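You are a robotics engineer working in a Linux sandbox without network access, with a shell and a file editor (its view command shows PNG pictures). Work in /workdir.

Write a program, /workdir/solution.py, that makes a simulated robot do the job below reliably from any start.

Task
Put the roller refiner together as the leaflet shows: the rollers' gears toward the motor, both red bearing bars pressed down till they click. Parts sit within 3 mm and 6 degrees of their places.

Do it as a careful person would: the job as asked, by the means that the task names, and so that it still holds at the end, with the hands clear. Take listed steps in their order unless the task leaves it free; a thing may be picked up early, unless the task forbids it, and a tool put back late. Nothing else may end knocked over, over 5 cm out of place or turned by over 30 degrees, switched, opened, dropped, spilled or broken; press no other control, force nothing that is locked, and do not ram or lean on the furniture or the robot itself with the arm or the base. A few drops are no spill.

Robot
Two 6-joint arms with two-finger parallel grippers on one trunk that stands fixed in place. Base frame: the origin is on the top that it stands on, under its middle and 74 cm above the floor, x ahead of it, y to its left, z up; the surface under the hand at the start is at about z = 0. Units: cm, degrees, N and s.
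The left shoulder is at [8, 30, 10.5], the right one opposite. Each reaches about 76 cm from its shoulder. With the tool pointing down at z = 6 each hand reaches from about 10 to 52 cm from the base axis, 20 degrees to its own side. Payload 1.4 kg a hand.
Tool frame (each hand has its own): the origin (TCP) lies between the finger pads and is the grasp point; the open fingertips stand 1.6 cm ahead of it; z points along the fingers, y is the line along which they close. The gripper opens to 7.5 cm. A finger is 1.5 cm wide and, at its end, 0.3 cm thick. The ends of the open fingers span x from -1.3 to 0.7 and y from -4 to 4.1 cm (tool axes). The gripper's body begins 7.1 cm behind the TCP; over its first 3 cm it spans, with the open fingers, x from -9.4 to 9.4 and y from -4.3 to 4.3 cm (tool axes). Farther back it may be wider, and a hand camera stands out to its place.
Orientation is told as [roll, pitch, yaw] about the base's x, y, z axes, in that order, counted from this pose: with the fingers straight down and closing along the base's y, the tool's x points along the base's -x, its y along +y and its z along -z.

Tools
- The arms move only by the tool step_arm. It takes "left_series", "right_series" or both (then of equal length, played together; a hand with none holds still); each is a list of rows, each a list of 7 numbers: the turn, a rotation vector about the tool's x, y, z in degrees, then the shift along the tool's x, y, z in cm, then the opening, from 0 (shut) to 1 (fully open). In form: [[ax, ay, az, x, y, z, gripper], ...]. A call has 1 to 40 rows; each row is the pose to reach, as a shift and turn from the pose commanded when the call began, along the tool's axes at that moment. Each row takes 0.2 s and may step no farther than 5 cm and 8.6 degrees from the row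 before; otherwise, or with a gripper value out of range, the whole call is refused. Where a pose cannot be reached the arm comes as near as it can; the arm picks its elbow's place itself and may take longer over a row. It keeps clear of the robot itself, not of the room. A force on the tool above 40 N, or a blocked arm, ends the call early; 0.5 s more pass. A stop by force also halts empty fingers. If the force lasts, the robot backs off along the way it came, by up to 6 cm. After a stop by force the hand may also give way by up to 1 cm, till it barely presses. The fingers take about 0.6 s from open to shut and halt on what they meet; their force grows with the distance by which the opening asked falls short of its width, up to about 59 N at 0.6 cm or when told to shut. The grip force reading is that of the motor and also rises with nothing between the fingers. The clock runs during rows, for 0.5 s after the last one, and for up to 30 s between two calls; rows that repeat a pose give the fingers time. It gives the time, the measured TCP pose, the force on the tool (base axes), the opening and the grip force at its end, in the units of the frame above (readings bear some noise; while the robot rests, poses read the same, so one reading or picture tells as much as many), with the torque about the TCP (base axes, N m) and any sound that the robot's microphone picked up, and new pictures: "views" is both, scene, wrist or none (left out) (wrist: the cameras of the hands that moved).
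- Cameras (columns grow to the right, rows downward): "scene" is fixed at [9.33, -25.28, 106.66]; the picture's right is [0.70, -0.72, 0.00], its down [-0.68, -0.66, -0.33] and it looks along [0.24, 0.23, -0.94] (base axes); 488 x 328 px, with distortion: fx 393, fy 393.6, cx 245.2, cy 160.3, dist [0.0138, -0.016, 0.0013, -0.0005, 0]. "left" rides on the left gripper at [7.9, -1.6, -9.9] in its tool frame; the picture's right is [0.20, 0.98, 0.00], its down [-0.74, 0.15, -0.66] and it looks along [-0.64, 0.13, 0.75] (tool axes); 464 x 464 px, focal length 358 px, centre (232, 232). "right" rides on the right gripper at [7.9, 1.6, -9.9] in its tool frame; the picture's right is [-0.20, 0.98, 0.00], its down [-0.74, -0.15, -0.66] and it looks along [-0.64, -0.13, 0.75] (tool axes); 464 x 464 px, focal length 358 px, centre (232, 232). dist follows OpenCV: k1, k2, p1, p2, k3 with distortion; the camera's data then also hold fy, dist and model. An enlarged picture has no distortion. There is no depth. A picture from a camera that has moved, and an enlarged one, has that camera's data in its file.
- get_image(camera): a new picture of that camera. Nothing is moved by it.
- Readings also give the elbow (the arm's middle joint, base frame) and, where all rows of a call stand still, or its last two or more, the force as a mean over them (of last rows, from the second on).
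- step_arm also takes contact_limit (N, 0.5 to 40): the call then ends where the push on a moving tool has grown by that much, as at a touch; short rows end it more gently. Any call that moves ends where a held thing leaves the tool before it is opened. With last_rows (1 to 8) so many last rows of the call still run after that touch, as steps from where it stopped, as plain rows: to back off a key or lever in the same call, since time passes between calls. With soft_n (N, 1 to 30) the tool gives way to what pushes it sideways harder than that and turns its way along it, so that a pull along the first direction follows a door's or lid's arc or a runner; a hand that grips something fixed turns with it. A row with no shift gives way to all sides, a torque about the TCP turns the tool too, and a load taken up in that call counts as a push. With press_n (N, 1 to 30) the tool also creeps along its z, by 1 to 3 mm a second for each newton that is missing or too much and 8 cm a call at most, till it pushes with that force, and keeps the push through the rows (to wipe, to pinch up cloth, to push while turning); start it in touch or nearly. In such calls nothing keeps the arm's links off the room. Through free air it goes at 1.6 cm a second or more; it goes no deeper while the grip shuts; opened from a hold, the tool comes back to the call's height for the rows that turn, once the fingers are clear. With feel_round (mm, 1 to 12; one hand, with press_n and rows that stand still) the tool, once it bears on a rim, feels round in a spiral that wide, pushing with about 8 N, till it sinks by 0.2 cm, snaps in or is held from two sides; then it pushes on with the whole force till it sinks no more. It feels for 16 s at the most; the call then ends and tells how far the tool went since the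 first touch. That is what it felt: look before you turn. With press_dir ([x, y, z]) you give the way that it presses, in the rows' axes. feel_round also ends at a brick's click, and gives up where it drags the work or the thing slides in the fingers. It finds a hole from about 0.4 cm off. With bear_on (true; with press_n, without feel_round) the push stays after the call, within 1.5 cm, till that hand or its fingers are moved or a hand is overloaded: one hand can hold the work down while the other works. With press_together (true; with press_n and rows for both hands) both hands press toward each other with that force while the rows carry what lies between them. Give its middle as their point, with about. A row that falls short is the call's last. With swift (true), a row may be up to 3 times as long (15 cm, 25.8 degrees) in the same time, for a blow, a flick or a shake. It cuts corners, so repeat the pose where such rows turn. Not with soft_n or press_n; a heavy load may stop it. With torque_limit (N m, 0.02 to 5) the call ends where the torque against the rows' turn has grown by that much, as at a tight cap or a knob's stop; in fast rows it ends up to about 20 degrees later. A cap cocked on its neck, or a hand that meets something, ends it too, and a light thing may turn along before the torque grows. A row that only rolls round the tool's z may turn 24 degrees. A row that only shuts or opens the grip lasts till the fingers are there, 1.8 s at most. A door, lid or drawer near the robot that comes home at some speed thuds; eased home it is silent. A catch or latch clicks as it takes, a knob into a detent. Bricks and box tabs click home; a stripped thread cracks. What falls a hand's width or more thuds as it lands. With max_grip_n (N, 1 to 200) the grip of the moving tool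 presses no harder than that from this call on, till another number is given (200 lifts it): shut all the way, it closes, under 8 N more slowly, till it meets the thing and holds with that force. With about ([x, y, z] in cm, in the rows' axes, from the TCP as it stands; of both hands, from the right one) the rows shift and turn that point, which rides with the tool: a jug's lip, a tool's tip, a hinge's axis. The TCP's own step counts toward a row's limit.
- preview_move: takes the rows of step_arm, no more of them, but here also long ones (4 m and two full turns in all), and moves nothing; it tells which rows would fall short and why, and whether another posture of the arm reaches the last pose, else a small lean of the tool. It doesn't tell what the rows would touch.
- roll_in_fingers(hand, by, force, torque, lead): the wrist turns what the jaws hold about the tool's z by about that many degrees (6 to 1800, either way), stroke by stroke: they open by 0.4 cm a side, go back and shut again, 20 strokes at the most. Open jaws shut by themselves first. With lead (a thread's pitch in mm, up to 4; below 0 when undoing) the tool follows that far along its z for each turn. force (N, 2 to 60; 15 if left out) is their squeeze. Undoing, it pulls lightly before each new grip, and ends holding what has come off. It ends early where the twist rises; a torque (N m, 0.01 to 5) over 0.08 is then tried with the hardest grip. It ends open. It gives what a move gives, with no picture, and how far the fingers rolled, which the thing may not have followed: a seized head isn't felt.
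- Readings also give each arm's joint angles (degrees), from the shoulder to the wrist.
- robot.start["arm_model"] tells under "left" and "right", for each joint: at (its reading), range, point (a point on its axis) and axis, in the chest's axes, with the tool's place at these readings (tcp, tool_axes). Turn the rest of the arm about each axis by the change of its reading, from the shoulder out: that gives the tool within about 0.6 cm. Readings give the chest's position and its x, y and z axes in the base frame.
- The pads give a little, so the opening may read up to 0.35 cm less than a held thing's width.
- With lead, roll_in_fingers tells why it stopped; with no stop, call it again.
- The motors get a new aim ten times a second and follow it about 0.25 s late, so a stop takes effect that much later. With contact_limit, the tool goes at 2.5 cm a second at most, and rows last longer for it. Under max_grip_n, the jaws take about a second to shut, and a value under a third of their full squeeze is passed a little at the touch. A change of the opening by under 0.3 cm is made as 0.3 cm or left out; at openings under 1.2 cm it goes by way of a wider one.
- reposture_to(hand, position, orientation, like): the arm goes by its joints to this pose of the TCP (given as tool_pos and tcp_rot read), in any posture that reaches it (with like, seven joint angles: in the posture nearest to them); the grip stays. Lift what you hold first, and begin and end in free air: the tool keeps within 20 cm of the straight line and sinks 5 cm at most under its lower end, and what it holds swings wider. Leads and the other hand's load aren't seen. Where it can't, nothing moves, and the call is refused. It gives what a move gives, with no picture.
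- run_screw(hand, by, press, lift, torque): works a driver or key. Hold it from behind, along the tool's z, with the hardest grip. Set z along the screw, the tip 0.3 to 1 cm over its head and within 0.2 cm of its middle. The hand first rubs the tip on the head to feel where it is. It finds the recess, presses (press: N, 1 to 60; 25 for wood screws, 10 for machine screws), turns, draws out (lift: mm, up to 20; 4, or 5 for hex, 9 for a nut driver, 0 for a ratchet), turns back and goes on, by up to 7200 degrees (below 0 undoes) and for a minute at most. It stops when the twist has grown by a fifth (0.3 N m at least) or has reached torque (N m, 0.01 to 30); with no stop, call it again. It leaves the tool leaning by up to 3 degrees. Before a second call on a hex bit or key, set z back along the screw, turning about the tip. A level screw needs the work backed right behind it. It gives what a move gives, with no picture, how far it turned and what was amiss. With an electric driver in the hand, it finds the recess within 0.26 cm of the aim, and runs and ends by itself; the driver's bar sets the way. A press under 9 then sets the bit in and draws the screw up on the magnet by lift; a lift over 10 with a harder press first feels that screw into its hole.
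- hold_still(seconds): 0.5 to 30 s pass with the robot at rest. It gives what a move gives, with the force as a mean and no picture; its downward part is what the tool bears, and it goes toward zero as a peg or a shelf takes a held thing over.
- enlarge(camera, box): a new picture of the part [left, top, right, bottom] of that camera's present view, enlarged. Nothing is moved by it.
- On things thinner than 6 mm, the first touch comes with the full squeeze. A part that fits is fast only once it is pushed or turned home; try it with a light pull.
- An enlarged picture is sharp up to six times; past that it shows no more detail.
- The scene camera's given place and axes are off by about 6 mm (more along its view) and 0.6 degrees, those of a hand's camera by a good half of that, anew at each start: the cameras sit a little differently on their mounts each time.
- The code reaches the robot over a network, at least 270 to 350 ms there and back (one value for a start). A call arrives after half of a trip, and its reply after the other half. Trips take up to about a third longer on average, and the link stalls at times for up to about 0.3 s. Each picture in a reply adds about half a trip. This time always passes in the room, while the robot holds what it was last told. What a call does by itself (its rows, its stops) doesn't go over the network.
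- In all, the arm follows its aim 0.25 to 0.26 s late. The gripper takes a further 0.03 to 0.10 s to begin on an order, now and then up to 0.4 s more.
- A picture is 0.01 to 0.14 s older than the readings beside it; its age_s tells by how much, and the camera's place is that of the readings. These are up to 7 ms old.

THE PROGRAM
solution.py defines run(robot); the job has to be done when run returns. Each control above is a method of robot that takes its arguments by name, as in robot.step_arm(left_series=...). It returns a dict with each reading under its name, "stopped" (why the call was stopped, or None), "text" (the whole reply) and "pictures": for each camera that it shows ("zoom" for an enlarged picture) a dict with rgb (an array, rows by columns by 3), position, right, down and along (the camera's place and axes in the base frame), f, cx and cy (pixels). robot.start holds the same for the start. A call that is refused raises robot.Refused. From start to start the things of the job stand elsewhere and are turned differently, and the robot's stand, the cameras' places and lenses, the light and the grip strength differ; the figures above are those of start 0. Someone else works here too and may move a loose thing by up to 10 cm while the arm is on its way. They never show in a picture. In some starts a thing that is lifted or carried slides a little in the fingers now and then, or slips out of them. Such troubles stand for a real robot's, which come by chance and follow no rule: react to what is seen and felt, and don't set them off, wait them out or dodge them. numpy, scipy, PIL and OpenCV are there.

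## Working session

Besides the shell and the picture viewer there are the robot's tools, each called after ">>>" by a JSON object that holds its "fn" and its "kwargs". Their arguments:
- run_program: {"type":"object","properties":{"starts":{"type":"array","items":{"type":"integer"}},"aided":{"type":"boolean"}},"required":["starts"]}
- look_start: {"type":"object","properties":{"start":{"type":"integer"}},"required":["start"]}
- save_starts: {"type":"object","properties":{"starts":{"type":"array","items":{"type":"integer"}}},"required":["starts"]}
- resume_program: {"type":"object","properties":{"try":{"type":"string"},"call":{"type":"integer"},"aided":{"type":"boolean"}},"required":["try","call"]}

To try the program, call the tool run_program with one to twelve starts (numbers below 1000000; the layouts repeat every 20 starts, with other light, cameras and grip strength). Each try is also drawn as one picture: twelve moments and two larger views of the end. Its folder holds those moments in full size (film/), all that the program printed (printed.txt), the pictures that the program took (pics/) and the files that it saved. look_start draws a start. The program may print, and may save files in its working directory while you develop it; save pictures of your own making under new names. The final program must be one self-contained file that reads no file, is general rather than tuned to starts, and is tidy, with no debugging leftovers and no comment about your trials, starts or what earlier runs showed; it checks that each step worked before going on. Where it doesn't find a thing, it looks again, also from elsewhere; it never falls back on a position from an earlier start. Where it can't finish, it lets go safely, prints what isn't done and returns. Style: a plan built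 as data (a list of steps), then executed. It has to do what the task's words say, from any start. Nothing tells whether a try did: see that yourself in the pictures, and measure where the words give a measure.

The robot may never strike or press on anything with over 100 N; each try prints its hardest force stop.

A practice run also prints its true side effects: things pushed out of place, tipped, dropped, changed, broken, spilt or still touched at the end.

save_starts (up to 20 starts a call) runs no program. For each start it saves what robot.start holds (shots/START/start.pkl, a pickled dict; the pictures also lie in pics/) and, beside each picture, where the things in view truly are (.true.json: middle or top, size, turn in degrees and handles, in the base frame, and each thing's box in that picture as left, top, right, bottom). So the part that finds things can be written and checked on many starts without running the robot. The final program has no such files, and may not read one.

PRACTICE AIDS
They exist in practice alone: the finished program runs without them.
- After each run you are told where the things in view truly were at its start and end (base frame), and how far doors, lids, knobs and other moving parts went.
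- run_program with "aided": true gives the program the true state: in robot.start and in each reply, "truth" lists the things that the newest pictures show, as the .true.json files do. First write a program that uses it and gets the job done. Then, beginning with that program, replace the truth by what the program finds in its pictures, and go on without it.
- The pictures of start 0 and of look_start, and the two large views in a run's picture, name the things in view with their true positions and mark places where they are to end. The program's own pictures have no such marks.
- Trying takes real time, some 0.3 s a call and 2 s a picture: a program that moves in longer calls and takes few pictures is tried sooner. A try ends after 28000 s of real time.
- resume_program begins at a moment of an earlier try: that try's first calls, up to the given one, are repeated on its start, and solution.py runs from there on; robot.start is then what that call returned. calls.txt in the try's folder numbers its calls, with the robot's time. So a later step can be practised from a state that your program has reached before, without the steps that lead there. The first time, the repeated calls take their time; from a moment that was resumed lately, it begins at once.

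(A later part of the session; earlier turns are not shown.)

```bash
cd /workdir; ls; wc -l dev/src/*.py dev/*.py; cat py; cat solution.py
```

```text
big
dev
pics
py
runs
shots
solution.py
start0
tmp
   213 dev/src/10_geometry.py
   136 dev/src/20_models.py
   151 dev/src/30_arm.py
   253 dev/src/40_vision.py
    64 dev/src/50_calibration.py
    62 dev/src/55_parts.py
   146 dev/src/60_cell.py
     3 dev/build.py
    62 dev/collect.py
    30 dev/data.py
    22 dev/fake.py
    51 dev/fitpar.py
   146 dev/geo.py
    51 dev/kin.py
  1024 dev/main.py
    69 dev/models.py
    39 dev/mv.py
    28 dev/wrap.py
  2550 total
#!/bin/bash
cd /workdir; python3 dev/build.py; PYTHONPATH=$PYTHONPATH:/workdir/dev OMP_NUM_THREADS=1 OPENBLAS_NUM_THREADS=1 exec python3 "$@"
import sys;sys.path.insert(0,'/workdir/dev')
import numpy as np, main as m, wrap
def run(robot):
    r=wrap.Logger(robot);V=[];C=[]
    try:
        c=m.Cell(r)
        for a in c.arms:a.resync(a.solve(m.shift(z=2)@a.tool()));c.park(a)
        V=c.scan(m.work_area(),2)
        ref=[t for t in robot.start['truth'] if t['name']=='roller refiner'][0]
        for a in c.arms:
            c.park(c.other(a))
            P=c.viewpoints(a,np.array(ref['centre']),(24,36),6000);chosen=[P[0]]
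            for k in range(4):chosen.append(P[m.cdist(P,chosen).min(1).argmax()])
            for q in chosen:
                c.travel(a,q);C.append(c.picture(a))
        c.park(a)
    finally:
        r.save(n=len(V))
```

```bash
cd /workdir; cat dev/src/10_geometry.py dev/src/20_models.py
```

```text
"""Puts the roller refiner together with two arms and their hand cameras.

Every part has a model of convex solids. Parts are found by fitting the models'
edges to the pictures, and each grasp and each insertion is steered by what the
hand's own camera sees. Lengths are in cm and angles in degrees; a pose is a
4 x 4 matrix.
"""
import copy
import itertools
from dataclasses import dataclass, field

import cv2
import numpy as np
from scipy.optimize import least_squares
from scipy.sparse.csgraph import dijkstra
from scipy.spatial import ConvexHull
from scipy.spatial.distance import cdist
from scipy.spatial.transform import Rotation

X, Y, Z = 0, 1, 2
norm = np.linalg.norm


class Setback(Exception):
    """Something didn't go as planned; the step may be tried again."""


# ---------------------------------------------------------------- geometry

def unit(v):
    return v / (norm(v, axis=-1, keepdims=True) + 1e-12)


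def pose(R=np.eye(3), p=(0, 0, 0)):
    R, p = np.asarray(R), np.asarray(p)
    T = np.zeros(np.broadcast_shapes(R.shape[:-2], p.shape[:-1]) + (4, 4))
    T[..., :3, :3], T[..., :3, 3], T[..., 3, 3] = R, p, 1
    return T


def shift(x=0.0, y=0.0, z=0.0):
    return pose(p=np.stack(np.broadcast_arrays(x, y, z), axis=-1))


def spin(axis, degrees):
    angle = np.radians(degrees)
    T = np.zeros(np.shape(angle) + (4, 4))
    i, j = (axis + 1) % 3, (axis + 2) % 3
    T[..., axis, axis] = T[..., 3, 3] = 1
    T[..., i, i] = T[..., j, j] = np.cos(angle)
    T[..., j, i], T[..., i, j] = np.sin(angle), -np.sin(angle)
    return T


def inv(T):
    R = np.swapaxes(T[..., :3, :3], -1, -2)
    return pose(R, -(R @ T[..., :3, 3:])[..., 0])


def carry(T, points):
    """Points (n x 3) of a frame, as seen from outside it."""
    return np.asarray(points) @ np.swapaxes(T[..., :3, :3], -1, -2) + T[..., None, :3, 3]


def turn(vector):
    return Rotation.from_rotvec(vector, degrees=True).as_matrix()


def turn_of(T):
    return Rotation.from_matrix(T[..., :3, :3]).as_rotvec(degrees=True)


def nudge(T, step, centre):
    """T, turned by step[:3] about a centre and shifted by step[3:]."""
    R = turn(step[:3])
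    return pose(R, centre - R @ centre + step[3:]) @ T


def apart(A, B, point=(0, 0, 0)):
    """Distance (at a point of the frame) and angle between two poses."""
    distance = norm(carry(A, [point]) - carry(B, [point]), axis=-1)[..., 0]
    return distance, norm(turn_of(inv(A) @ B), axis=-1)


def between(A, B, fractions):
    fractions = np.asarray(fractions, float)[:, None]
    return pose(A[:3, :3] @ turn(fractions * turn_of(inv(A) @ B)),
                A[:3, 3] + fractions * (B[:3, 3] - A[:3, 3]))


def box(x, y, z):
    return np.array(list(itertools.product(x, y, z)), float)


def prism(axis, span, outline):
    return np.array([np.insert(np.array(p, float), axis, s) for s in span for p in outline])


def circle(centre, radius, sides):
    angle = (np.arange(sides) + 0.5) * 2 * np.pi / sides
    radius *= (1 + 1 / np.cos(np.pi / sides)) / 2
    return centre + radius * np.c_[np.cos(angle), np.sin(angle)]


def lathe(axis, centre, profile, sides):
    return np.vstack([prism(axis, [s], circle(centre, r, sides)) for s, r in profile])


def rounded(x, y, radius, steps=4, inset=0.0):
    """Outline of a rectangle with round corners."""
    gap, outline = inset + radius, []
    for k, (i, j) in enumerate([(1, 1), (0, 1), (0, 0), (1, 0)]):
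        angle = (k + np.linspace(0, 1, steps)) * np.pi / 2
        centre = (x[i] + gap * (1 - 2 * i), y[j] + gap * (1 - 2 * j))
        outline += list(centre + radius * np.c_[np.cos(angle), np.sin(angle)])
    return outline


class Shape:
    """A union of convex solids, with sample points along the edges that can show.

    solids: (corners, paint); marks: (outline, normal, paint), drawn on a face.
    """

    def __init__(self, solids, marks=(), gap=0.2):
        self.solids = [corners for corners, _ in solids]
        planes, edges = [], []
        for corners, paint in solids:
            hull = ConvexHull(corners)
            eq = hull.equations
            face = np.argmax(np.abs(eq[:, None] - eq[None]).sum(2) < 1e-4, axis=1)
            planes.append(eq[np.unique(face)])
            for f, neighbours in enumerate(hull.neighbors):
                for k, g in enumerate(neighbours):
                    if f < g and face[f] != face[g]:
                        a, b = corners[np.delete(hull.simplices[f], k)]
                        edges.append((a, b, eq[f, :3], eq[g, :3], paint, False))
        for outline, normal, paint in marks:
            edges += [(a, b, normal, normal, paint, True)
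                      for a, b in zip(outline, np.roll(outline, 1, axis=0))]
        self.planes = np.vstack(planes).astype(np.float32)
        self.first = np.cumsum([0] + [len(p) for p in planes[:-1]])
        self.corners = np.vstack(self.solids)
        self.middle = (self.corners.min(0) + self.corners.max(0)) / 2
        self.half = np.ptp(self.corners, axis=0) / 2
        self.radius = norm(self.corners - self.middle, axis=1).max()
        self._sample(*map(np.array, zip(*edges)), gap)

    def _sample(self, a, b, n1, n2, paint, mark, gap):
        length = norm(b - a, axis=1)
        count = np.maximum(np.round(length / gap), 1).astype(int)
        edge = np.repeat(np.arange(len(a)), count)
        t = (np.arange(len(edge)) - (np.cumsum(count) - count)[edge] + 0.5) / count[edge]
        a, b, n1, n2, paint, mark = (v[edge] for v in (a, b, n1, n2, paint, mark))
        points, along = a + (b - a) * t[:, None], unit(b - a)
        # An edge that is flush with another solid, or buried in it, doesn't show.
        side, flat = np.cross(along, n1), (n1 * n2).sum(1) > 0.8
        buried = sum(self.distance(points + 0.03 * (np.cos(w) * n1 + np.sin(w) * side)) < 0
                     for w in (np.arange(12) + 0.5) * np.pi / 6)
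        bare = (self.distance(points + 0.02 * n1) > 0) & (self.distance(points + 0.02 * n2) > 0)
        keep = mark | np.where(buried == 6, bare & flat, buried < 11)
        self.points, self.along, self.n1, self.n2 = points[keep], along[keep], n1[keep], n2[keep]
        self.paint, self.sharp, self.hollow = paint[keep], (mark | ~flat)[keep], (buried > 6)[keep]
        self.length = (length / count)[edge][keep]

    def spaced(self, gap):
        """Edge points, thinned out to about one in each cube of that size."""
        return self.points[np.unique(np.round(self.points / gap), axis=0, return_index=True)[1]]

    def distance(self, points, within=np.inf):
        """How far points lie outside at least (below 0: inside); rough beyond `within`."""
        result = (np.abs(points - self.middle) - self.half).max(-1)
        near = result < within
        if near.any():
            d = points[near].astype(np.float32) @ self.planes[:, :3].T + self.planes[:, 3]
            result[near] = np.maximum.reduceat(d, self.first, axis=1).min(1)
        return result

    def hides(self, eye, points, grow=-0.004):
        """Which points the shape, grown by a margin, hides from an eye."""
        length, ray, centre = norm(points - eye, axis=1), unit(points - eye), self.middle - eye
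        near = centre @ centre - (ray @ centre) ** 2 < (self.radius + grow) ** 2
        hidden = np.zeros(len(points), bool)
        if near.any():
            rate = ray[near].astype(np.float32) @ self.planes[:, :3].T
            rate[rate == 0] = 1e-9
            t = (grow - self.planes[:, :3] @ eye - self.planes[:, 3]).astype(np.float32) / rate
            enter = np.maximum.reduceat(np.where(rate < 0, t, 0), self.first, axis=1)
            leave = np.minimum.reduceat(np.where(rate > 0, t, 1e9), self.first, axis=1)
            hidden[near] = ((enter < leave) & (enter < length[near, None] - 0.06)).any(1)
        return hidden

    def edges_seen(self, eye, most):
        """The edge points that show from an eye, which are on a rim, and the length for each."""
        front1 = ((eye - self.points) * self.n1).sum(1) > 0
        front2 = ((eye - self.points) * self.n2).sum(1) > 0
        rim = (front1 != front2) & ~self.hollow
        k = np.flatnonzero(rim | (self.hollow & (front1 | front2)) | (self.sharp & front1 & front2))
        stride = 1 + len(k) // most
        k = k[::stride][~self.hides(eye, self.points[k[::stride]])]
        return k, rim[k], stride * self.length[k]


def clearance(first, second, within=1.0):
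    """The least gap between two lists of (shape, pose), up to `within`."""
    gap = within
    for (a, A), (b, B) in itertools.product(first, second):
        T = inv(B) @ A
        if b.distance(carry(T, [a.middle]), 0)[0] < a.radius + within:
            gap = min(gap, b.distance(carry(T, a.points), gap).min(),
                      a.distance(carry(inv(T), b.points), gap).min())
    return gap


# ------------------------------------------------------------------ models

WALL_X, WALL_TOP, SLOT_PITCH, PIN_TOP = 4.4, 8.0, 4.1, 10.6
BOARD_TOP = 0.9


def refiner_shape():
    """Origin under the middle roller on the board's top, x toward the motor."""
    px, py = (-5.96, 12.2), (-11.28, 10.04)
    solids = [(np.vstack([prism(Z, (0.68, 1.15), rounded(px, py, 0.35)),
                          prism(Z, (0.53, 1.3), rounded(px, py, 0.2, inset=0.15))]), "cream")]
    solids += [(lathe(Z, foot, [(0, 0.95), (0.53, 0.95)], 12), "black")
               for foot in itertools.product((-5.17, 11.41), (-10.49, 9.25))]
    for x in (-WALL_X, WALL_X):
        span = (x - 0.39, x + 0.39)
        solids += [(box(span, (-6.8, 6.8), (1.3, 5.05)), "cream"),
                   (box(span, (-10.2, -6.8), (1.3, 4.58)), "cream")]
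        for a, b in ((-6.8, -4.71), (-3.49, -0.61), (0.61, 3.49), (4.71, 6.8)):
            solids.append((prism(X, span, [(a, 5.05), (b, 5.05), (b, 7.7), (b - 0.29, WALL_TOP),
                                           (a + 0.29, WALL_TOP), (a, 7.7)]), "cream"))
        for y, foot, top in ((SLOT_PITCH / 2, WALL_TOP, PIN_TOP), (-9.2, 4.58, 6.4)):
            solids.append((lathe(Z, (x, y), [(foot, 0.245), (top - 0.3, 0.245), (top, 0.1)], 12),
                           "steel"))
    solids += [(box((-2, 2), (y - 0.24, y + 0.24), (1.3, 2)), "cream") for y in (-9.2, 9.2)]
    motor = [prism(Z, (2.28 - 0.9 * np.sin(a), 6.93 + 0.9 * np.sin(a)),
                   rounded((6.6, 11.81), (-6.23, 6.23), 0.9 * np.cos(a) + 0.01,
                           inset=0.9 * (1 - np.cos(a)))) for a in np.radians([0, 30, 60, 90])]
    solids += [(np.vstack(motor), "cream"),
               (lathe(Z, (9.2, -4), [(7.83, 0.67), (8.25, 0.67)], 20), "green"),
               (lathe(X, (0, 2.56), [(5, 0.84), (6.6, 0.84)], 20), "brass")]
    marks = [(prism(Z, [7.84], [(7.8, y - 0.15), (10.6, y - 0.15), (10.6, y + 0.15),
                                (7.8, y + 0.15)]), (0, 0, 1), "black")
             for y in -0.95 + 0.8 * np.arange(7)]
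    marks.append((prism(X, [-4.81], [(-4.49, 1.92), (4.49, 1.92), (4.49, 4.45), (-4.49, 4.45)]),
                  (-1, 0, 0), "navy"))
    return Shape(solids, marks)


def board_shape():
    """The kit's board with its stands, rails and posts, in the refiner's frame."""
    solids = [(box((-11.7, 16.3), (-39, 37), (-BOARD_TOP, 0)), "green")]
    for x, y, side in itertools.product((2.95, 11.75), (17.5, 24.5, 31.5), (-1, 1)):
        solids.append((prism(X, (x - 0.4, x + 0.4), [(y, 0), (y + 1.4 * side, 0), (y, 2.3),
                             (y + 1.4 * side, 3.5), (y + side, 3.5)]), "grey"))
    solids += [(box((x + 0.42 * side, x + 0.9 * side), (-31.2, -20.2), (0, 1)), "grey")
               for x in (-2.7, -7.7) for side in (-1, 1)]
    solids += [(lathe(Z, (x, -32.5), [(0, 0.5), (1.85, 0.5), (2.9, 0.2)], 8), "black")
               for x in (3.9, 12.7)]
    return Shape(solids, gap=0.4)


def pan_shape():
    outer = rounded((-8.5, 8.5), (-3.67, 3.67), 0.36, 3)
    inner = rounded((-8.5, 8.5), (-3.67, 3.67), 0.26, 3, inset=0.1)
    walls = [(prism(Z, (0, 1.6), [outer[k - 1], outer[k], inner[k], inner[k - 1]]), "steel")
             for k in range(len(outer))]
    return Shape([(prism(Z, (0, 0.06), inner), "steel")] + walls)


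def roller_shape():
    """Along x, with the gear toward +x."""
    return Shape([(lathe(X, (0, 0), [(-3.8, 1.9), (-3.7, 2), (3.7, 2), (3.8, 1.9)], 40), "steel"),
                  (lathe(X, (0, 0), [(-5.73, 0.55), (5.07, 0.55)], 20), "steel"),
                  (lathe(X, (0, 0), [(5.07, 2.07), (5.86, 2.07)], 40), "brass")])


def bar_shape():
    """Along x, with the origin on the underside and the tongues toward -z."""
    solids = [(box((-6.8, 6.8), (-0.6, 0.6), (0, 1.1)), "red")]
    solids += [(np.vstack([box((x - 0.55, x + 0.55), (-0.38, 0.38), (0, -1.55)),
                           box((x - 0.4, x + 0.4), (-0.38, 0.38), (-1.8,))]), "red")
               for x in (-SLOT_PITCH, 0, SLOT_PITCH)]
    marks = [(prism(Z, [z], circle((x, 0), 0.35, 12)), (0, 0, up), "red")
             for x in (-SLOT_PITCH / 2, SLOT_PITCH / 2) for z, up in ((0, -1), (1.1, 1))]
    return Shape(solids, marks, gap=0.12)


def ears(low, high, paint):
    """The two bored ears of the hopper or the chute: solids and marks."""
    places = [(0, -WALL_X), (0, WALL_X)]
    return ([(lathe(Z, p, [(low, 0.65), (high, 0.65)], 20), paint) for p in places],
            [(prism(Z, [z], circle(p, 0.3, 12)), (0, 0, up), paint)
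             for p in places for z, up in ((low, -1), (high, 1))])


def hopper_shape():
    solids, marks = ears(1.35, 2.28, "blue")
    end = [(-2.7, 4.2), (2.7, 4.2), (2.7, 2.62), (1.41, 0.05), (-1.41, 0.05), (-2.7, 2.62)]
    for s in (-1, 1):
        slope = [(2.7 * s, 2.62), (2.4 * s, 2.62), (1.11 * s, 0.05), (1.41 * s, 0.05)]
        solids += [(corners, "blue") for corners in (
            prism(Y, (3.5 * s, 3.2 * s), end), prism(Y, (-3.5, 3.5), slope),
            box((2.7 * s, 2.4 * s), (-3.5, 3.5), (2.62, 4.2)),
            box((-0.39, 0.39), (3.5 * s, 4.05 * s), (1.44, 2.28)))]
    return Shape(solids, marks, gap=0.15)


def chute_shape():
    """Origin between the ears' undersides; it slopes down toward +x."""
    solids, marks = ears(0, 1.2, "steel")
    side = [(-2.18, 0.85), (-2.18, 2.71), (0.99, 2.72), (3.39, 0.44), (3.39, -1.34)]
    solids.append((prism(Y, (-3.55, 3.55), [(-2.9, 1.37), (3.39, -1.13), (3.39, -1.34),
                                            (-2.84, 1.2)]), "steel"))
    solids += [(prism(Y, (3.55 * s, 3.75 * s), side), "steel") for s in (-1, 1)]
    return Shape(solids, marks, gap=0.15)


def finger_shape(side):
    """The finger on that side of the tool's y, with its pad at y = 0."""
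    sections = [box((back, front), (side * inner, side * outer), (z,))
                for z, front, back, inner, outer in (
                    (TIP, 0.57, -0.59, 0, 0.27), (-1.16, 0.58, -2.91, 0.06, 0.74),
                    (-3.62, 0.62, -5.22, 0.24, 1.75), (-4.95, 0.56, -7.62, 0.41, 2.36),
                    (-5.25, 0.56, -9.26, 0.41, 2.36), (-6.24, 0.38, -9.26, 0.47, 2.51))]
    return Shape([(np.vstack(pair), "black") for pair in zip(sections, sections[1:])])


def palm_shape():
    """The gripper behind its fingers, with the camera of either hand."""
    return Shape([(box((-9.4, 0.5), (-4.5, 4.5), (-6.2, -8.5)), "black"),
                  (lathe(Z, (-4.4, 0), [(-8.5, 2.9), (-18, 2.9)], 12), "black"),
                  (box((-9.8, -7), (-1.5, 1.5), (-8.5, -11)), "black")], gap=0.5)


TIP, FULL_OPENING = 1.55, 7.5
FINGERS = {side: finger_shape(side) for side in (-1, 1)}
PALM = palm_shape()
CAMERA = Shape([(box((6.6, 10.2), (-3.2, 3.2), (-8.9, -12.4)), "black"),
                (box((-2, 7), (-1.8, 1.8), (-10, -12.4)), "black")], gap=0.5)


def gripper(tool, opening):
    """The (shape, pose) list of a gripper, without its camera."""
    return [(FINGERS[side], tool @ shift(y=side * opening / 2)) for side in (-1, 1)] + [(PALM, tool)]
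```

```bash
cd /workdir; cat dev/src/30_arm.py dev/src/40_vision.py
```

```text
# -------------------------------------------------------------------- arms

DOWN = np.diag([-1.0, 1, -1])
LOW = np.array([-145, -55, 25, -87, -75, -117.0])
HIGH = np.array([145, 110, 160, 87, 75, 117.0])
HOME = np.array([0, 24.4, 75.9, 79.7, 0, 0])
UPPER_ARM, FOREARM, WRIST, HAND = 26.4, (-6, 24.5), 7.405, (4.4, 0, 16.635)
LINKS = [(Z, (0, 0, 0)), (Y, (2, 0, 0)), (Y, (0, 0, UPPER_ARM)),
         (Y, (FOREARM[0], 0, FOREARM[1])), (X, (0, 0, WRIST)), (Z, (0, 0, 0))]

# Balls that cover an arm: (frame, centre, radius). Frame 6 is the tool's; the
# finger's balls ride on the pad.
BALLS = ([(1, (0, 0, z), 5) for z in (7, 13.5, 20, 26.4)]
         + [(2, (-6, 0, z), 4.5) for z in (4, 11, 18, 24.5)]
         + [(3, (0, 0, 4), 4), (3, (-6, 0, WRIST), 4.7), (5, (0, 0, 1), 3.5), (5, (0, 0, 5.5), 3.5)]
         + [(6, (x, y, -7.6), 2.9) for x in (-6.8, -2) for y in (-2.4, 2.4)]
         + [(6, (-8.5, 0, -9.5), 2.3), (6, (0, 0, -11.3), 1.8), (6, (3.7, 0, -11), 2.2)]
         + [(6, (8.4, y, -10.5), 2.2) for y in (-1.7, 1.7)])
FINGER_BALLS = [((0, 0.15, 0.8), 0.9), ((-1, 0.4, -1.2), 1.8), ((-1.2, 0.9, -4), 2),
                ((-3.8, 0.9, -4), 2), ((-1, 1.4, -6), 2), ((-4.4, 1.4, -6), 2), ((-7.8, 1.4, -6), 2)]


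def frames(q):
    """The frames of the six links and the tool, from the arm's first axis."""
    T, result = np.eye(4), []
    for k, (axis, offset) in enumerate(LINKS):
        T = T @ shift(*offset) @ spin(axis, q[..., k])
        result.append(T)
    return np.stack(result + [T @ shift(*HAND)], axis=-3)


def joints(T):
    """The joint angles for tool poses; NaN where the arm is too short."""
    wrist = carry(T, [np.negative(HAND)])[..., 0, :]
    q1 = np.degrees(np.arctan2(wrist[..., Y], wrist[..., X]))
    local = spin(Z, -q1) @ T
    q5 = np.degrees(np.arcsin(np.clip(-local[..., Y, Z], -1, 1)))
    pitch = np.arctan2(local[..., X, Z], local[..., Z, Z]) % (2 * np.pi)
    rest = spin(X, -q5) @ spin(Y, -np.degrees(pitch)) @ local
    q6 = np.degrees(np.arctan2(rest[..., Y, X], rest[..., X, X]))
    out = np.hypot(wrist[..., X], wrist[..., Y]) - 2 - WRIST * np.sin(pitch)
    up = wrist[..., Z] - WRIST * np.cos(pitch)
    lower = np.hypot(*FOREARM)
    cosine = (out ** 2 + up ** 2 - UPPER_ARM ** 2 - lower ** 2) / (2 * UPPER_ARM * lower)
    bend = np.arccos(np.where(np.abs(cosine) <= 1, cosine, np.nan))
    q2 = np.degrees(np.arctan2(out, up)
                    - np.arctan2(lower * np.sin(bend), UPPER_ARM + lower * np.cos(bend)))
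    q3 = np.degrees(bend - np.arctan2(*FOREARM))
    return np.stack([q1, q2, q3, np.degrees(pitch) - q2 - q3, q5, q6], axis=-1)


def slack(q):
    """Degrees to the nearest joint limit, or to postures in which the arm would flip over."""
    wrist = frames(q)[..., 4, :3, 3]
    radius = wrist[..., X] * np.cos(np.radians(q[..., 0])) + wrist[..., Y] * np.sin(np.radians(q[..., 0]))
    return np.nan_to_num(np.minimum(np.minimum(q - LOW, HIGH - q).min(-1), 3 * (radius - 10)), nan=-99)


def camera_pose(picture):
    axes = np.c_[picture["right"], picture["down"], picture["along"]]
    return pose(Rotation.from_matrix(axes).as_matrix(), picture["position"])


class Arm:
    """One arm. Joint angles are as the motors read them; poses are as they truly are."""

    def __init__(self, robot, name):
        self.robot, self.name = robot, name
        self.side = 1 if name == "left" else -1
        self.base = shift(6, 30 * self.side, 10.5)
        self.set_errors(np.zeros(6), np.zeros(3))
        self.load, self.grip, self.heard = None, FULL_OPENING, ""
        self.take(robot.start)
        self.aim = self.read
        self.told_mount = inv(self.read) @ camera_pose(robot.start["pictures"][name])
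        self.mount = self.told_mount

    def set_errors(self, offset, rest):
        """Joint offsets. The readings hide what they do to the tool's place at home, but for a rest."""
        self.offset = offset
        self.base_error = rest + (frames(HOME) - frames(HOME + offset))[-1, :3, 3]

    def take(self, reply):
        R = Rotation.from_euler("xyz", reply[self.name + "_tcp_rot"], degrees=True).as_matrix()
        self.read = pose(R @ DOWN, reply[self.name + "_tool_pos"])
        self.opening = reply[self.name + "_opening"]
        self.force = np.array(reply[self.name + "_wrist_force"])

    @property
    def q(self):
        return joints(inv(self.base) @ self.read)

    def frames(self, q):
        return shift(*self.base_error) @ self.base @ frames(q + self.offset)

    def tool(self, q=None):
        return self.frames(self.q if q is None else q)[..., -1, :, :]

    def solve(self, T):
        return joints(inv(shift(*self.base_error) @ self.base) @ T) - self.offset

    def balls(self, q, opening=None):
        """Centres (for each posture) and radii of balls that cover the arm and its load."""
        half = (self.opening if opening is None else opening) / 2
        balls = BALLS + [(6, (x, side * (y + half), z), r)
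                         for (x, y, z), r in FINGER_BALLS for side in (-1, 1)]
        if self.load:
            balls += [(6, p, 0.7) for p in carry(self.load.in_hand, self.load.shape.spaced(1.5))]
        index, centres, radii = map(np.array, zip(*balls))
        T = self.frames(q)[..., index, :, :]
        return (T[..., :3, :3] @ centres[..., None])[..., 0] + T[..., :3, 3], radii

    def resync(self, q):
        """Gives the arm an absolute aim, so that the rows count from a known pose."""
        self.aim = self.base @ frames(q)[-1]
        angles = Rotation.from_matrix(self.aim[:3, :3] @ DOWN).as_euler("xyz", degrees=True)
        self.take(self.robot.reposture_to(hand=self.name, position=self.aim[:3, 3].tolist(),
                                          orientation=angles.tolist()))

    def follow(self, postures, **options):
        """Commands one posture for each row; raises Setback where the arm was stopped."""
        self.send(self.base @ frames(np.asarray(postures))[:, -1], **options)

    def send(self, aims, **options):
        for first in range(0, len(aims), 40):
            steps = inv(self.aim) @ aims[first:first + 40]
            rows = np.c_[turn_of(steps), steps[:, :3, 3], np.full(len(steps), self.grip / FULL_OPENING)]
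            reply = self.robot.step_arm(views="none", **{self.name + "_series": rows.tolist()}, **options)
            self.take(reply)
            self.heard = reply["text"]
            self.aim = self.read if reply["stopped"] else self.aim @ steps[-1]
            if reply["stopped"]:
                raise Setback(f"the {self.name} arm was stopped: {reply['stopped']}")

    def sweep(self, waypoints, speed=3.0):
        """Goes through postures on straight lines in joint space, easing in and out."""
        waypoints = np.vstack([joints(inv(self.base) @ self.aim), waypoints])
        dense = np.vstack([np.linspace(a, b, 60) for a, b in zip(waypoints, waypoints[1:])])
        tools = frames(dense)[:, -1]
        distance, angle = apart(tools[:-1], tools[1:])
        travelled = np.r_[0, np.cumsum(np.maximum(distance, angle / 2.2))]
        marks = [0.0]
        while marks[-1] < travelled[-1]:
            marks.append(marks[-1] + min(speed, 0.7 + 0.6 * min(marks[-1], travelled[-1] - marks[-1])))
        self.follow(np.stack([np.interp(marks[1:] or marks, travelled, q) for q in dense.T], axis=1))

        self.grip = float(np.clip(opening, 0, FULL_OPENING))
        self.send(np.array([self.aim] * 3))



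# ------------------------------------------------------------------ vision

IMAGE, FOCAL, LAST_ROW = 464, 358.0, 380
BRIGHT_PAINTS = ("red", "blue", "brass")


def hidden_by(solids, eye, points, grow=-0.004):
    hidden = np.zeros(len(points), bool)
    for shape, T in solids:
        back = inv(T)
        hidden |= shape.hides(carry(back, [eye])[0], carry(back, points), grow)
    return hidden


def sample(image, pixels):
    return cv2.remap(image, np.ascontiguousarray(pixels, np.float32), None, cv2.INTER_LINEAR)


def slopes(image, blur):
    """Gradients with doubled angles, so that those of the colours add up."""
    image = cv2.GaussianBlur(image, (0, 0), blur)
    gx, gy = (cv2.Sobel(image, cv2.CV_32F, *order, scale=blur / 8) for order in ((1, 0), (0, 1)))
    return np.dstack([(gx * gx - gy * gy).sum(2), 2 * (gx * gy).sum(2)])


def free_pixels(mount, opening):
    """A picture that is 1 where the hand doesn't hide the room from its own camera."""
    free = np.ones((IMAGE, IMAGE), np.float32)
    free[LAST_ROW:] = 0
    for shape, T in gripper(inv(mount), opening)[:2]:
        for corners in shape.solids:
            local = carry(T, corners)
            pixels = np.int32(local[:, :2] / local[:, 2:] * FOCAL + IMAGE / 2)
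            cv2.fillConvexPoly(free, cv2.convexHull(pixels), 0)
    return cv2.erode(free, np.ones((9, 9)), borderValue=0)


@dataclass
class Outline:
    """Points on the edges of a model, as a picture should show them."""
    points: np.ndarray
    pixels: np.ndarray
    normals: np.ndarray
    weight: np.ndarray
    paint: np.ndarray
    rim: np.ndarray

    def __getitem__(self, which):
        return Outline(*(value[which] for value in vars(self).values()))


class View:
    """A picture from a hand's camera, with the posture in which it was taken."""

    def __init__(self, arm, picture):
        self.arm, self.opening, self.rgb = arm, arm.opening, picture["rgb"]
        self.q = joints(inv(arm.base) @ camera_pose(picture) @ inv(arm.told_mount))
        self.focal, self.centre = picture["f"], np.array([picture["cx"], picture["cy"]]) - 0.5
        self.log = np.log(self.rgb.astype(np.float32) + 20)
        self.cache = {}
        self.update()

    def update(self):
        """Places the camera by the arm's present calibration."""
        tool = self.arm.tool(self.q)
        self.camera, self.fingers = tool @ self.arm.mount, gripper(tool, self.opening)[:2]
        self.free = free_pixels(self.arm.mount, self.opening)

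    def paint(self, name):
        """For each pixel, how surely it has that paint."""
        if name not in self.cache:
            r, g, b = np.moveaxis(np.log(cv2.GaussianBlur(np.float32(self.rgb), (0, 0), 0.8) + 6), 2, 0)
            if name == "steel":
                # Steel is only a little cooler than the table; the fingers are a neutral grey.
                grey = np.median((b - r)[200:LAST_ROW][self.free[200:LAST_ROW] == 0])
                pale = (np.abs(r - g) < 0.17) & (b - g < 0.25) & (g > 4.2)
                table = np.median(np.r_[(b - r)[pale & (self.free > 0)], grey])
                excess = np.where(pale, 3 * (b - r - np.clip(table, grey - 0.08, grey - 0.03) - 0.045), -1)
            else:
                excess = {"red": r - g - 0.5, "blue": np.minimum(b - g - 0.22, b - r - 0.35),
                          "green": np.minimum(g - r - 0.15, g - b + 0.05),
                          "brass": np.minimum(np.minimum(g - b - 0.38, r - g + 0.05), g - r + 0.65)}[name]
            self.cache[name] = np.float32(np.clip(0.5 + 5 * excess, 0, 1))
        return self.cache[name]

    def bears_out(self, outline, pixels):
        """How well the colours near some pixels (points x any x 2) suit the outline's paints."""
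        suits = np.ones(pixels.shape[:2])
        for name in set(outline.paint) & set(BRIGHT_PAINTS):
            own = outline.paint == name
            suits[own] = sample(self.near_paint(name), pixels[own])
        return suits

    def near_paint(self, name):
        if ("near", name) not in self.cache:
            self.cache["near", name] = cv2.dilate(self.paint(name), np.ones((7, 7)))
        return self.cache["near", name]

    def pixels(self, points):
        local = (points - self.camera[:3, 3]) @ self.camera[:3, :3]
        return self.centre + self.focal * local[..., :2] / np.maximum(local[..., 2:], 0.01)

    def rays(self, pixels):
        local = np.insert((pixels - self.centre) / self.focal, 2, 1, axis=-1)
        return unit(local @ self.camera[:3, :3].T)

    def shows(self, points, others=()):
        pixels = self.pixels(points)
        shown = ((pixels > 3) & (pixels < (IMAGE - 4, LAST_ROW))).all(1)
        shown[shown] = ~hidden_by(self.fingers + list(others), self.camera[:3, 3], points[shown])
        return shown

    def outline(self, shape, T, others=(), most=900):
        eye = self.camera[:3, 3]
        k, rim, length = shape.edges_seen(carry(inv(T), [eye])[0], most)
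        points = carry(T, shape.points[k])
        pixels = self.pixels(points)
        along = (self.pixels(points + 0.01 * shape.along[k] @ T[:3, :3].T) - pixels) / 0.01
        weight = length * norm(along, axis=1)
        outline = Outline(points, pixels, unit(along[:, ::-1] * (-1, 1)), weight, shape.paint[k], rim)
        return outline[self.shows(points, others)]

    def edges_near(self, outline, reach, blur):
        """Offsets and strengths of the picture's best edges across each point of an outline."""
        if blur not in self.cache:
            self.cache[blur] = slopes(self.log, blur)
        step, (nx, ny) = 0.7 * blur, outline.normals.T[..., None]
        offsets = np.arange(-int(reach / step) - 2, int(reach / step) + 3) * step
        line = outline.pixels[:, None] + offsets[:, None] * outline.normals[:, None]
        aside = 2 * blur * np.stack([-ny, nx], axis=-1)
        slope = sum(sample(self.cache[blur], line + k * aside) for k in (-1, 0, 1)) / 3
        slope = np.sqrt(np.maximum(slope[..., 0] * (nx * nx - ny * ny) + slope[..., 1] * 2 * nx * ny, 0))
        a, b, c = slope[:, :-2], slope[:, 1:-1], slope[:, 2:]
        peak = np.where((b > a) & (b >= c), b, 0)
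        at = offsets[1:-1] + step * np.clip(0.5 * (a - c) / np.minimum(a - 2 * b + c, -1e-9), -0.5, 0.5)
        strength = peak ** 2 / (peak ** 2 + 0.02 ** 2) * (0.6 + 0.4 * peak / (peak + 0.15))
        strength *= 0.1 + 0.9 * self.bears_out(outline, line[:, 1:-1])
        best = np.argsort(-strength * np.exp(-0.5 * (at / reach) ** 2), axis=1)[:, :4]
        return np.take_along_axis(at, best, 1), np.take_along_axis(strength, best, 1)

    def rates(self, outline, centre):
        """How far each point moves across its edge as the model turns about a centre or shifts."""
        local = (outline.points - self.camera[:3, 3]) @ self.camera[:3, :3]
        inward = -(outline.normals * local[:, :2]).sum(1) / local[:, 2]
        rate = (self.focal / local[:, 2:] * np.c_[outline.normals, inward]) @ self.camera[:3, :3].T
        return np.c_[np.radians(np.cross(outline.points - centre, rate)), rate]

    def edge_maps(self):
        """At half size: for 12 directions, how much more of an edge there is than nearby; the paints."""
        if "maps" not in self.cache:
            slope = slopes(cv2.resize(self.log, None, fx=0.5, fy=0.5, interpolation=cv2.INTER_AREA), 0.7)
            maps = []
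            for angle in np.arange(12) * np.pi / 6:
                edge = np.maximum(2 * slope @ np.float32([np.cos(angle), np.sin(angle)]) - norm(slope, axis=2), 0)
                edge = cv2.GaussianBlur(edge / (edge + 0.03 ** 2), (0, 0), 1)
                maps.append(edge - 0.7 * cv2.blur(edge, (21, 21)))
            maps += [0.3 * (self.near_paint(name)[::2, ::2] - 1) for name in BRIGHT_PAINTS]
            self.cache["maps"] = np.array(maps)
        return self.cache["maps"]

    def search(self, shape, poses, reach, others=()):
        """Slides each pose over the picture by up to `reach` pixels; the best come first."""
        half, found = int(reach / 2), []
        maps = np.pad(self.edge_maps(), ((0, 0), (half, half), (half, half)))
        windows = np.lib.stride_tricks.sliding_window_view(maps, (2 * half + 1,) * 2, axis=(1, 2))
        for T in poses:
            outline = self.outline(shape, T, others, 300)
            if len(outline.weight) < 10:
                continue
            direction = np.round(np.arctan2(*outline.normals.T[::-1]) * 12 / np.pi).astype(int) % 12
            column, row = np.round(outline.pixels.T / 2 - 0.25).astype(int)
            gains = windows[direction, row, column]
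            for k, name in enumerate(BRIGHT_PAINTS):
                own = outline.paint == name
                gains[own] += windows[12 + k, row[own], column[own]]
            scores = np.tensordot(outline.weight.astype(np.float32), gains, 1)
            best = np.array(np.unravel_index(scores.argmax(), scores.shape))[::-1]
            middle = outline.pixels.mean(0)
            swing = np.degrees(np.cross(*self.rays(np.array([middle, middle + 2 * (best - half)]))))
            moved = nudge(T, np.r_[swing, 0, 0, 0], self.camera[:3, 3])
            found.append((scores.max() / np.sqrt(outline.weight.sum()), moved))
        return sorted(found, key=lambda entry: -entry[0])


def mosaic(views, image_of, points):
    """The mean of the views' images at a grid of points, and how many views show each."""
    total = count = 0
    for view in views:
        pixels = view.pixels(points)
        free = sample(view.free, pixels)
        total, count = total + free * sample(image_of(view), pixels), count + free
    return total / (count + 1e-6), count


def grid(x, y, step, height):
    xs, ys = np.meshgrid(np.arange(*x, step), np.arange(*y, step), indexing="ij")
    return np.dstack([xs, ys, np.full(xs.shape, height)])


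def match(at, strength, expected, sigma):
    """Where each point's edge most likely is, and how surely there is one."""
    likely = strength * np.exp(-0.5 * ((at - expected[:, None]) / sigma) ** 2)
    total = likely.sum(1)
    return (likely * at).sum(1) / (total + 1e-9), total / (total + 0.25)


@dataclass
class Fit:
    """A pose, how much of its outline the pictures bear out, and that outline's pixels."""
    pose: np.ndarray
    score: float = 0.0
    length: float = 0.0
    information: np.ndarray = None

    @property
    def worth(self):
        return (self.score - 0.1) * np.sqrt(self.length) if self.length > 150 else -np.inf


def leeway(angles, shifts, frame=np.eye(4)):
    """How far a pose may be off, about and along the axes of a frame."""
    return np.kron(np.eye(2), frame[:3, :3]) * np.r_[np.broadcast_to(angles, 3), np.broadcast_to(shifts, 3)]


def track(views, shape, T, freedom, others=(), reach=8, outline=View.outline):
    """Fits a model's edges to the pictures, from a pose that is a few pixels off.

    Where there are several pictures, each may slip a little against the others.
    """
    start, centre, x = T, carry(T, [shape.middle])[0], np.zeros(6 + 2 * len(views))
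    slips = np.eye(2 * len(views)).reshape(len(views), 2, -1) * 1.5 * (len(views) > 1)
    for reach in np.geomspace(reach, 2, int(np.log2(reach)) + 1):
        blur, rows = 0.8 if reach < 6 else 1.5, []
        for view, slip in zip(views, slips):
            seen = outline(view, shape, T, others)
            if len(seen.weight) > 5:
                seen.pixels += slip @ x[6:]
                rates = view.rates(seen, carry(T, [shape.middle])[0]) @ freedom
                rows.append((*view.edges_near(seen, reach + 4, blur), seen.weight,
                             np.c_[rates, seen.normals @ slip]))
        if not rows:
            return Fit(start)
        (at, strength, weight, rates), last = map(np.concatenate, zip(*rows)), x
        for sigma in np.geomspace(0.6 * reach, max(0.2 * reach, 0.7), 8):
            goal, sure = match(at, strength, rates @ (x - last), sigma)
            weighted = rates.T * weight * sure / (30 * sigma ** 2)
            x = np.linalg.solve(weighted @ rates + np.eye(len(x)), weighted @ (goal + rates @ last))
        T = nudge(start, freedom @ x[:6], centre)
    found = [match(at, strength, rates @ (x - last) + aside, 0.7)[1] for aside in (0, -3.5, 3.5)]
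    score = weight @ (found[0] - (found[1] + found[2]) / 2) / weight.sum()
    return Fit(T, score, weight.sum(), weighted @ rates)
```

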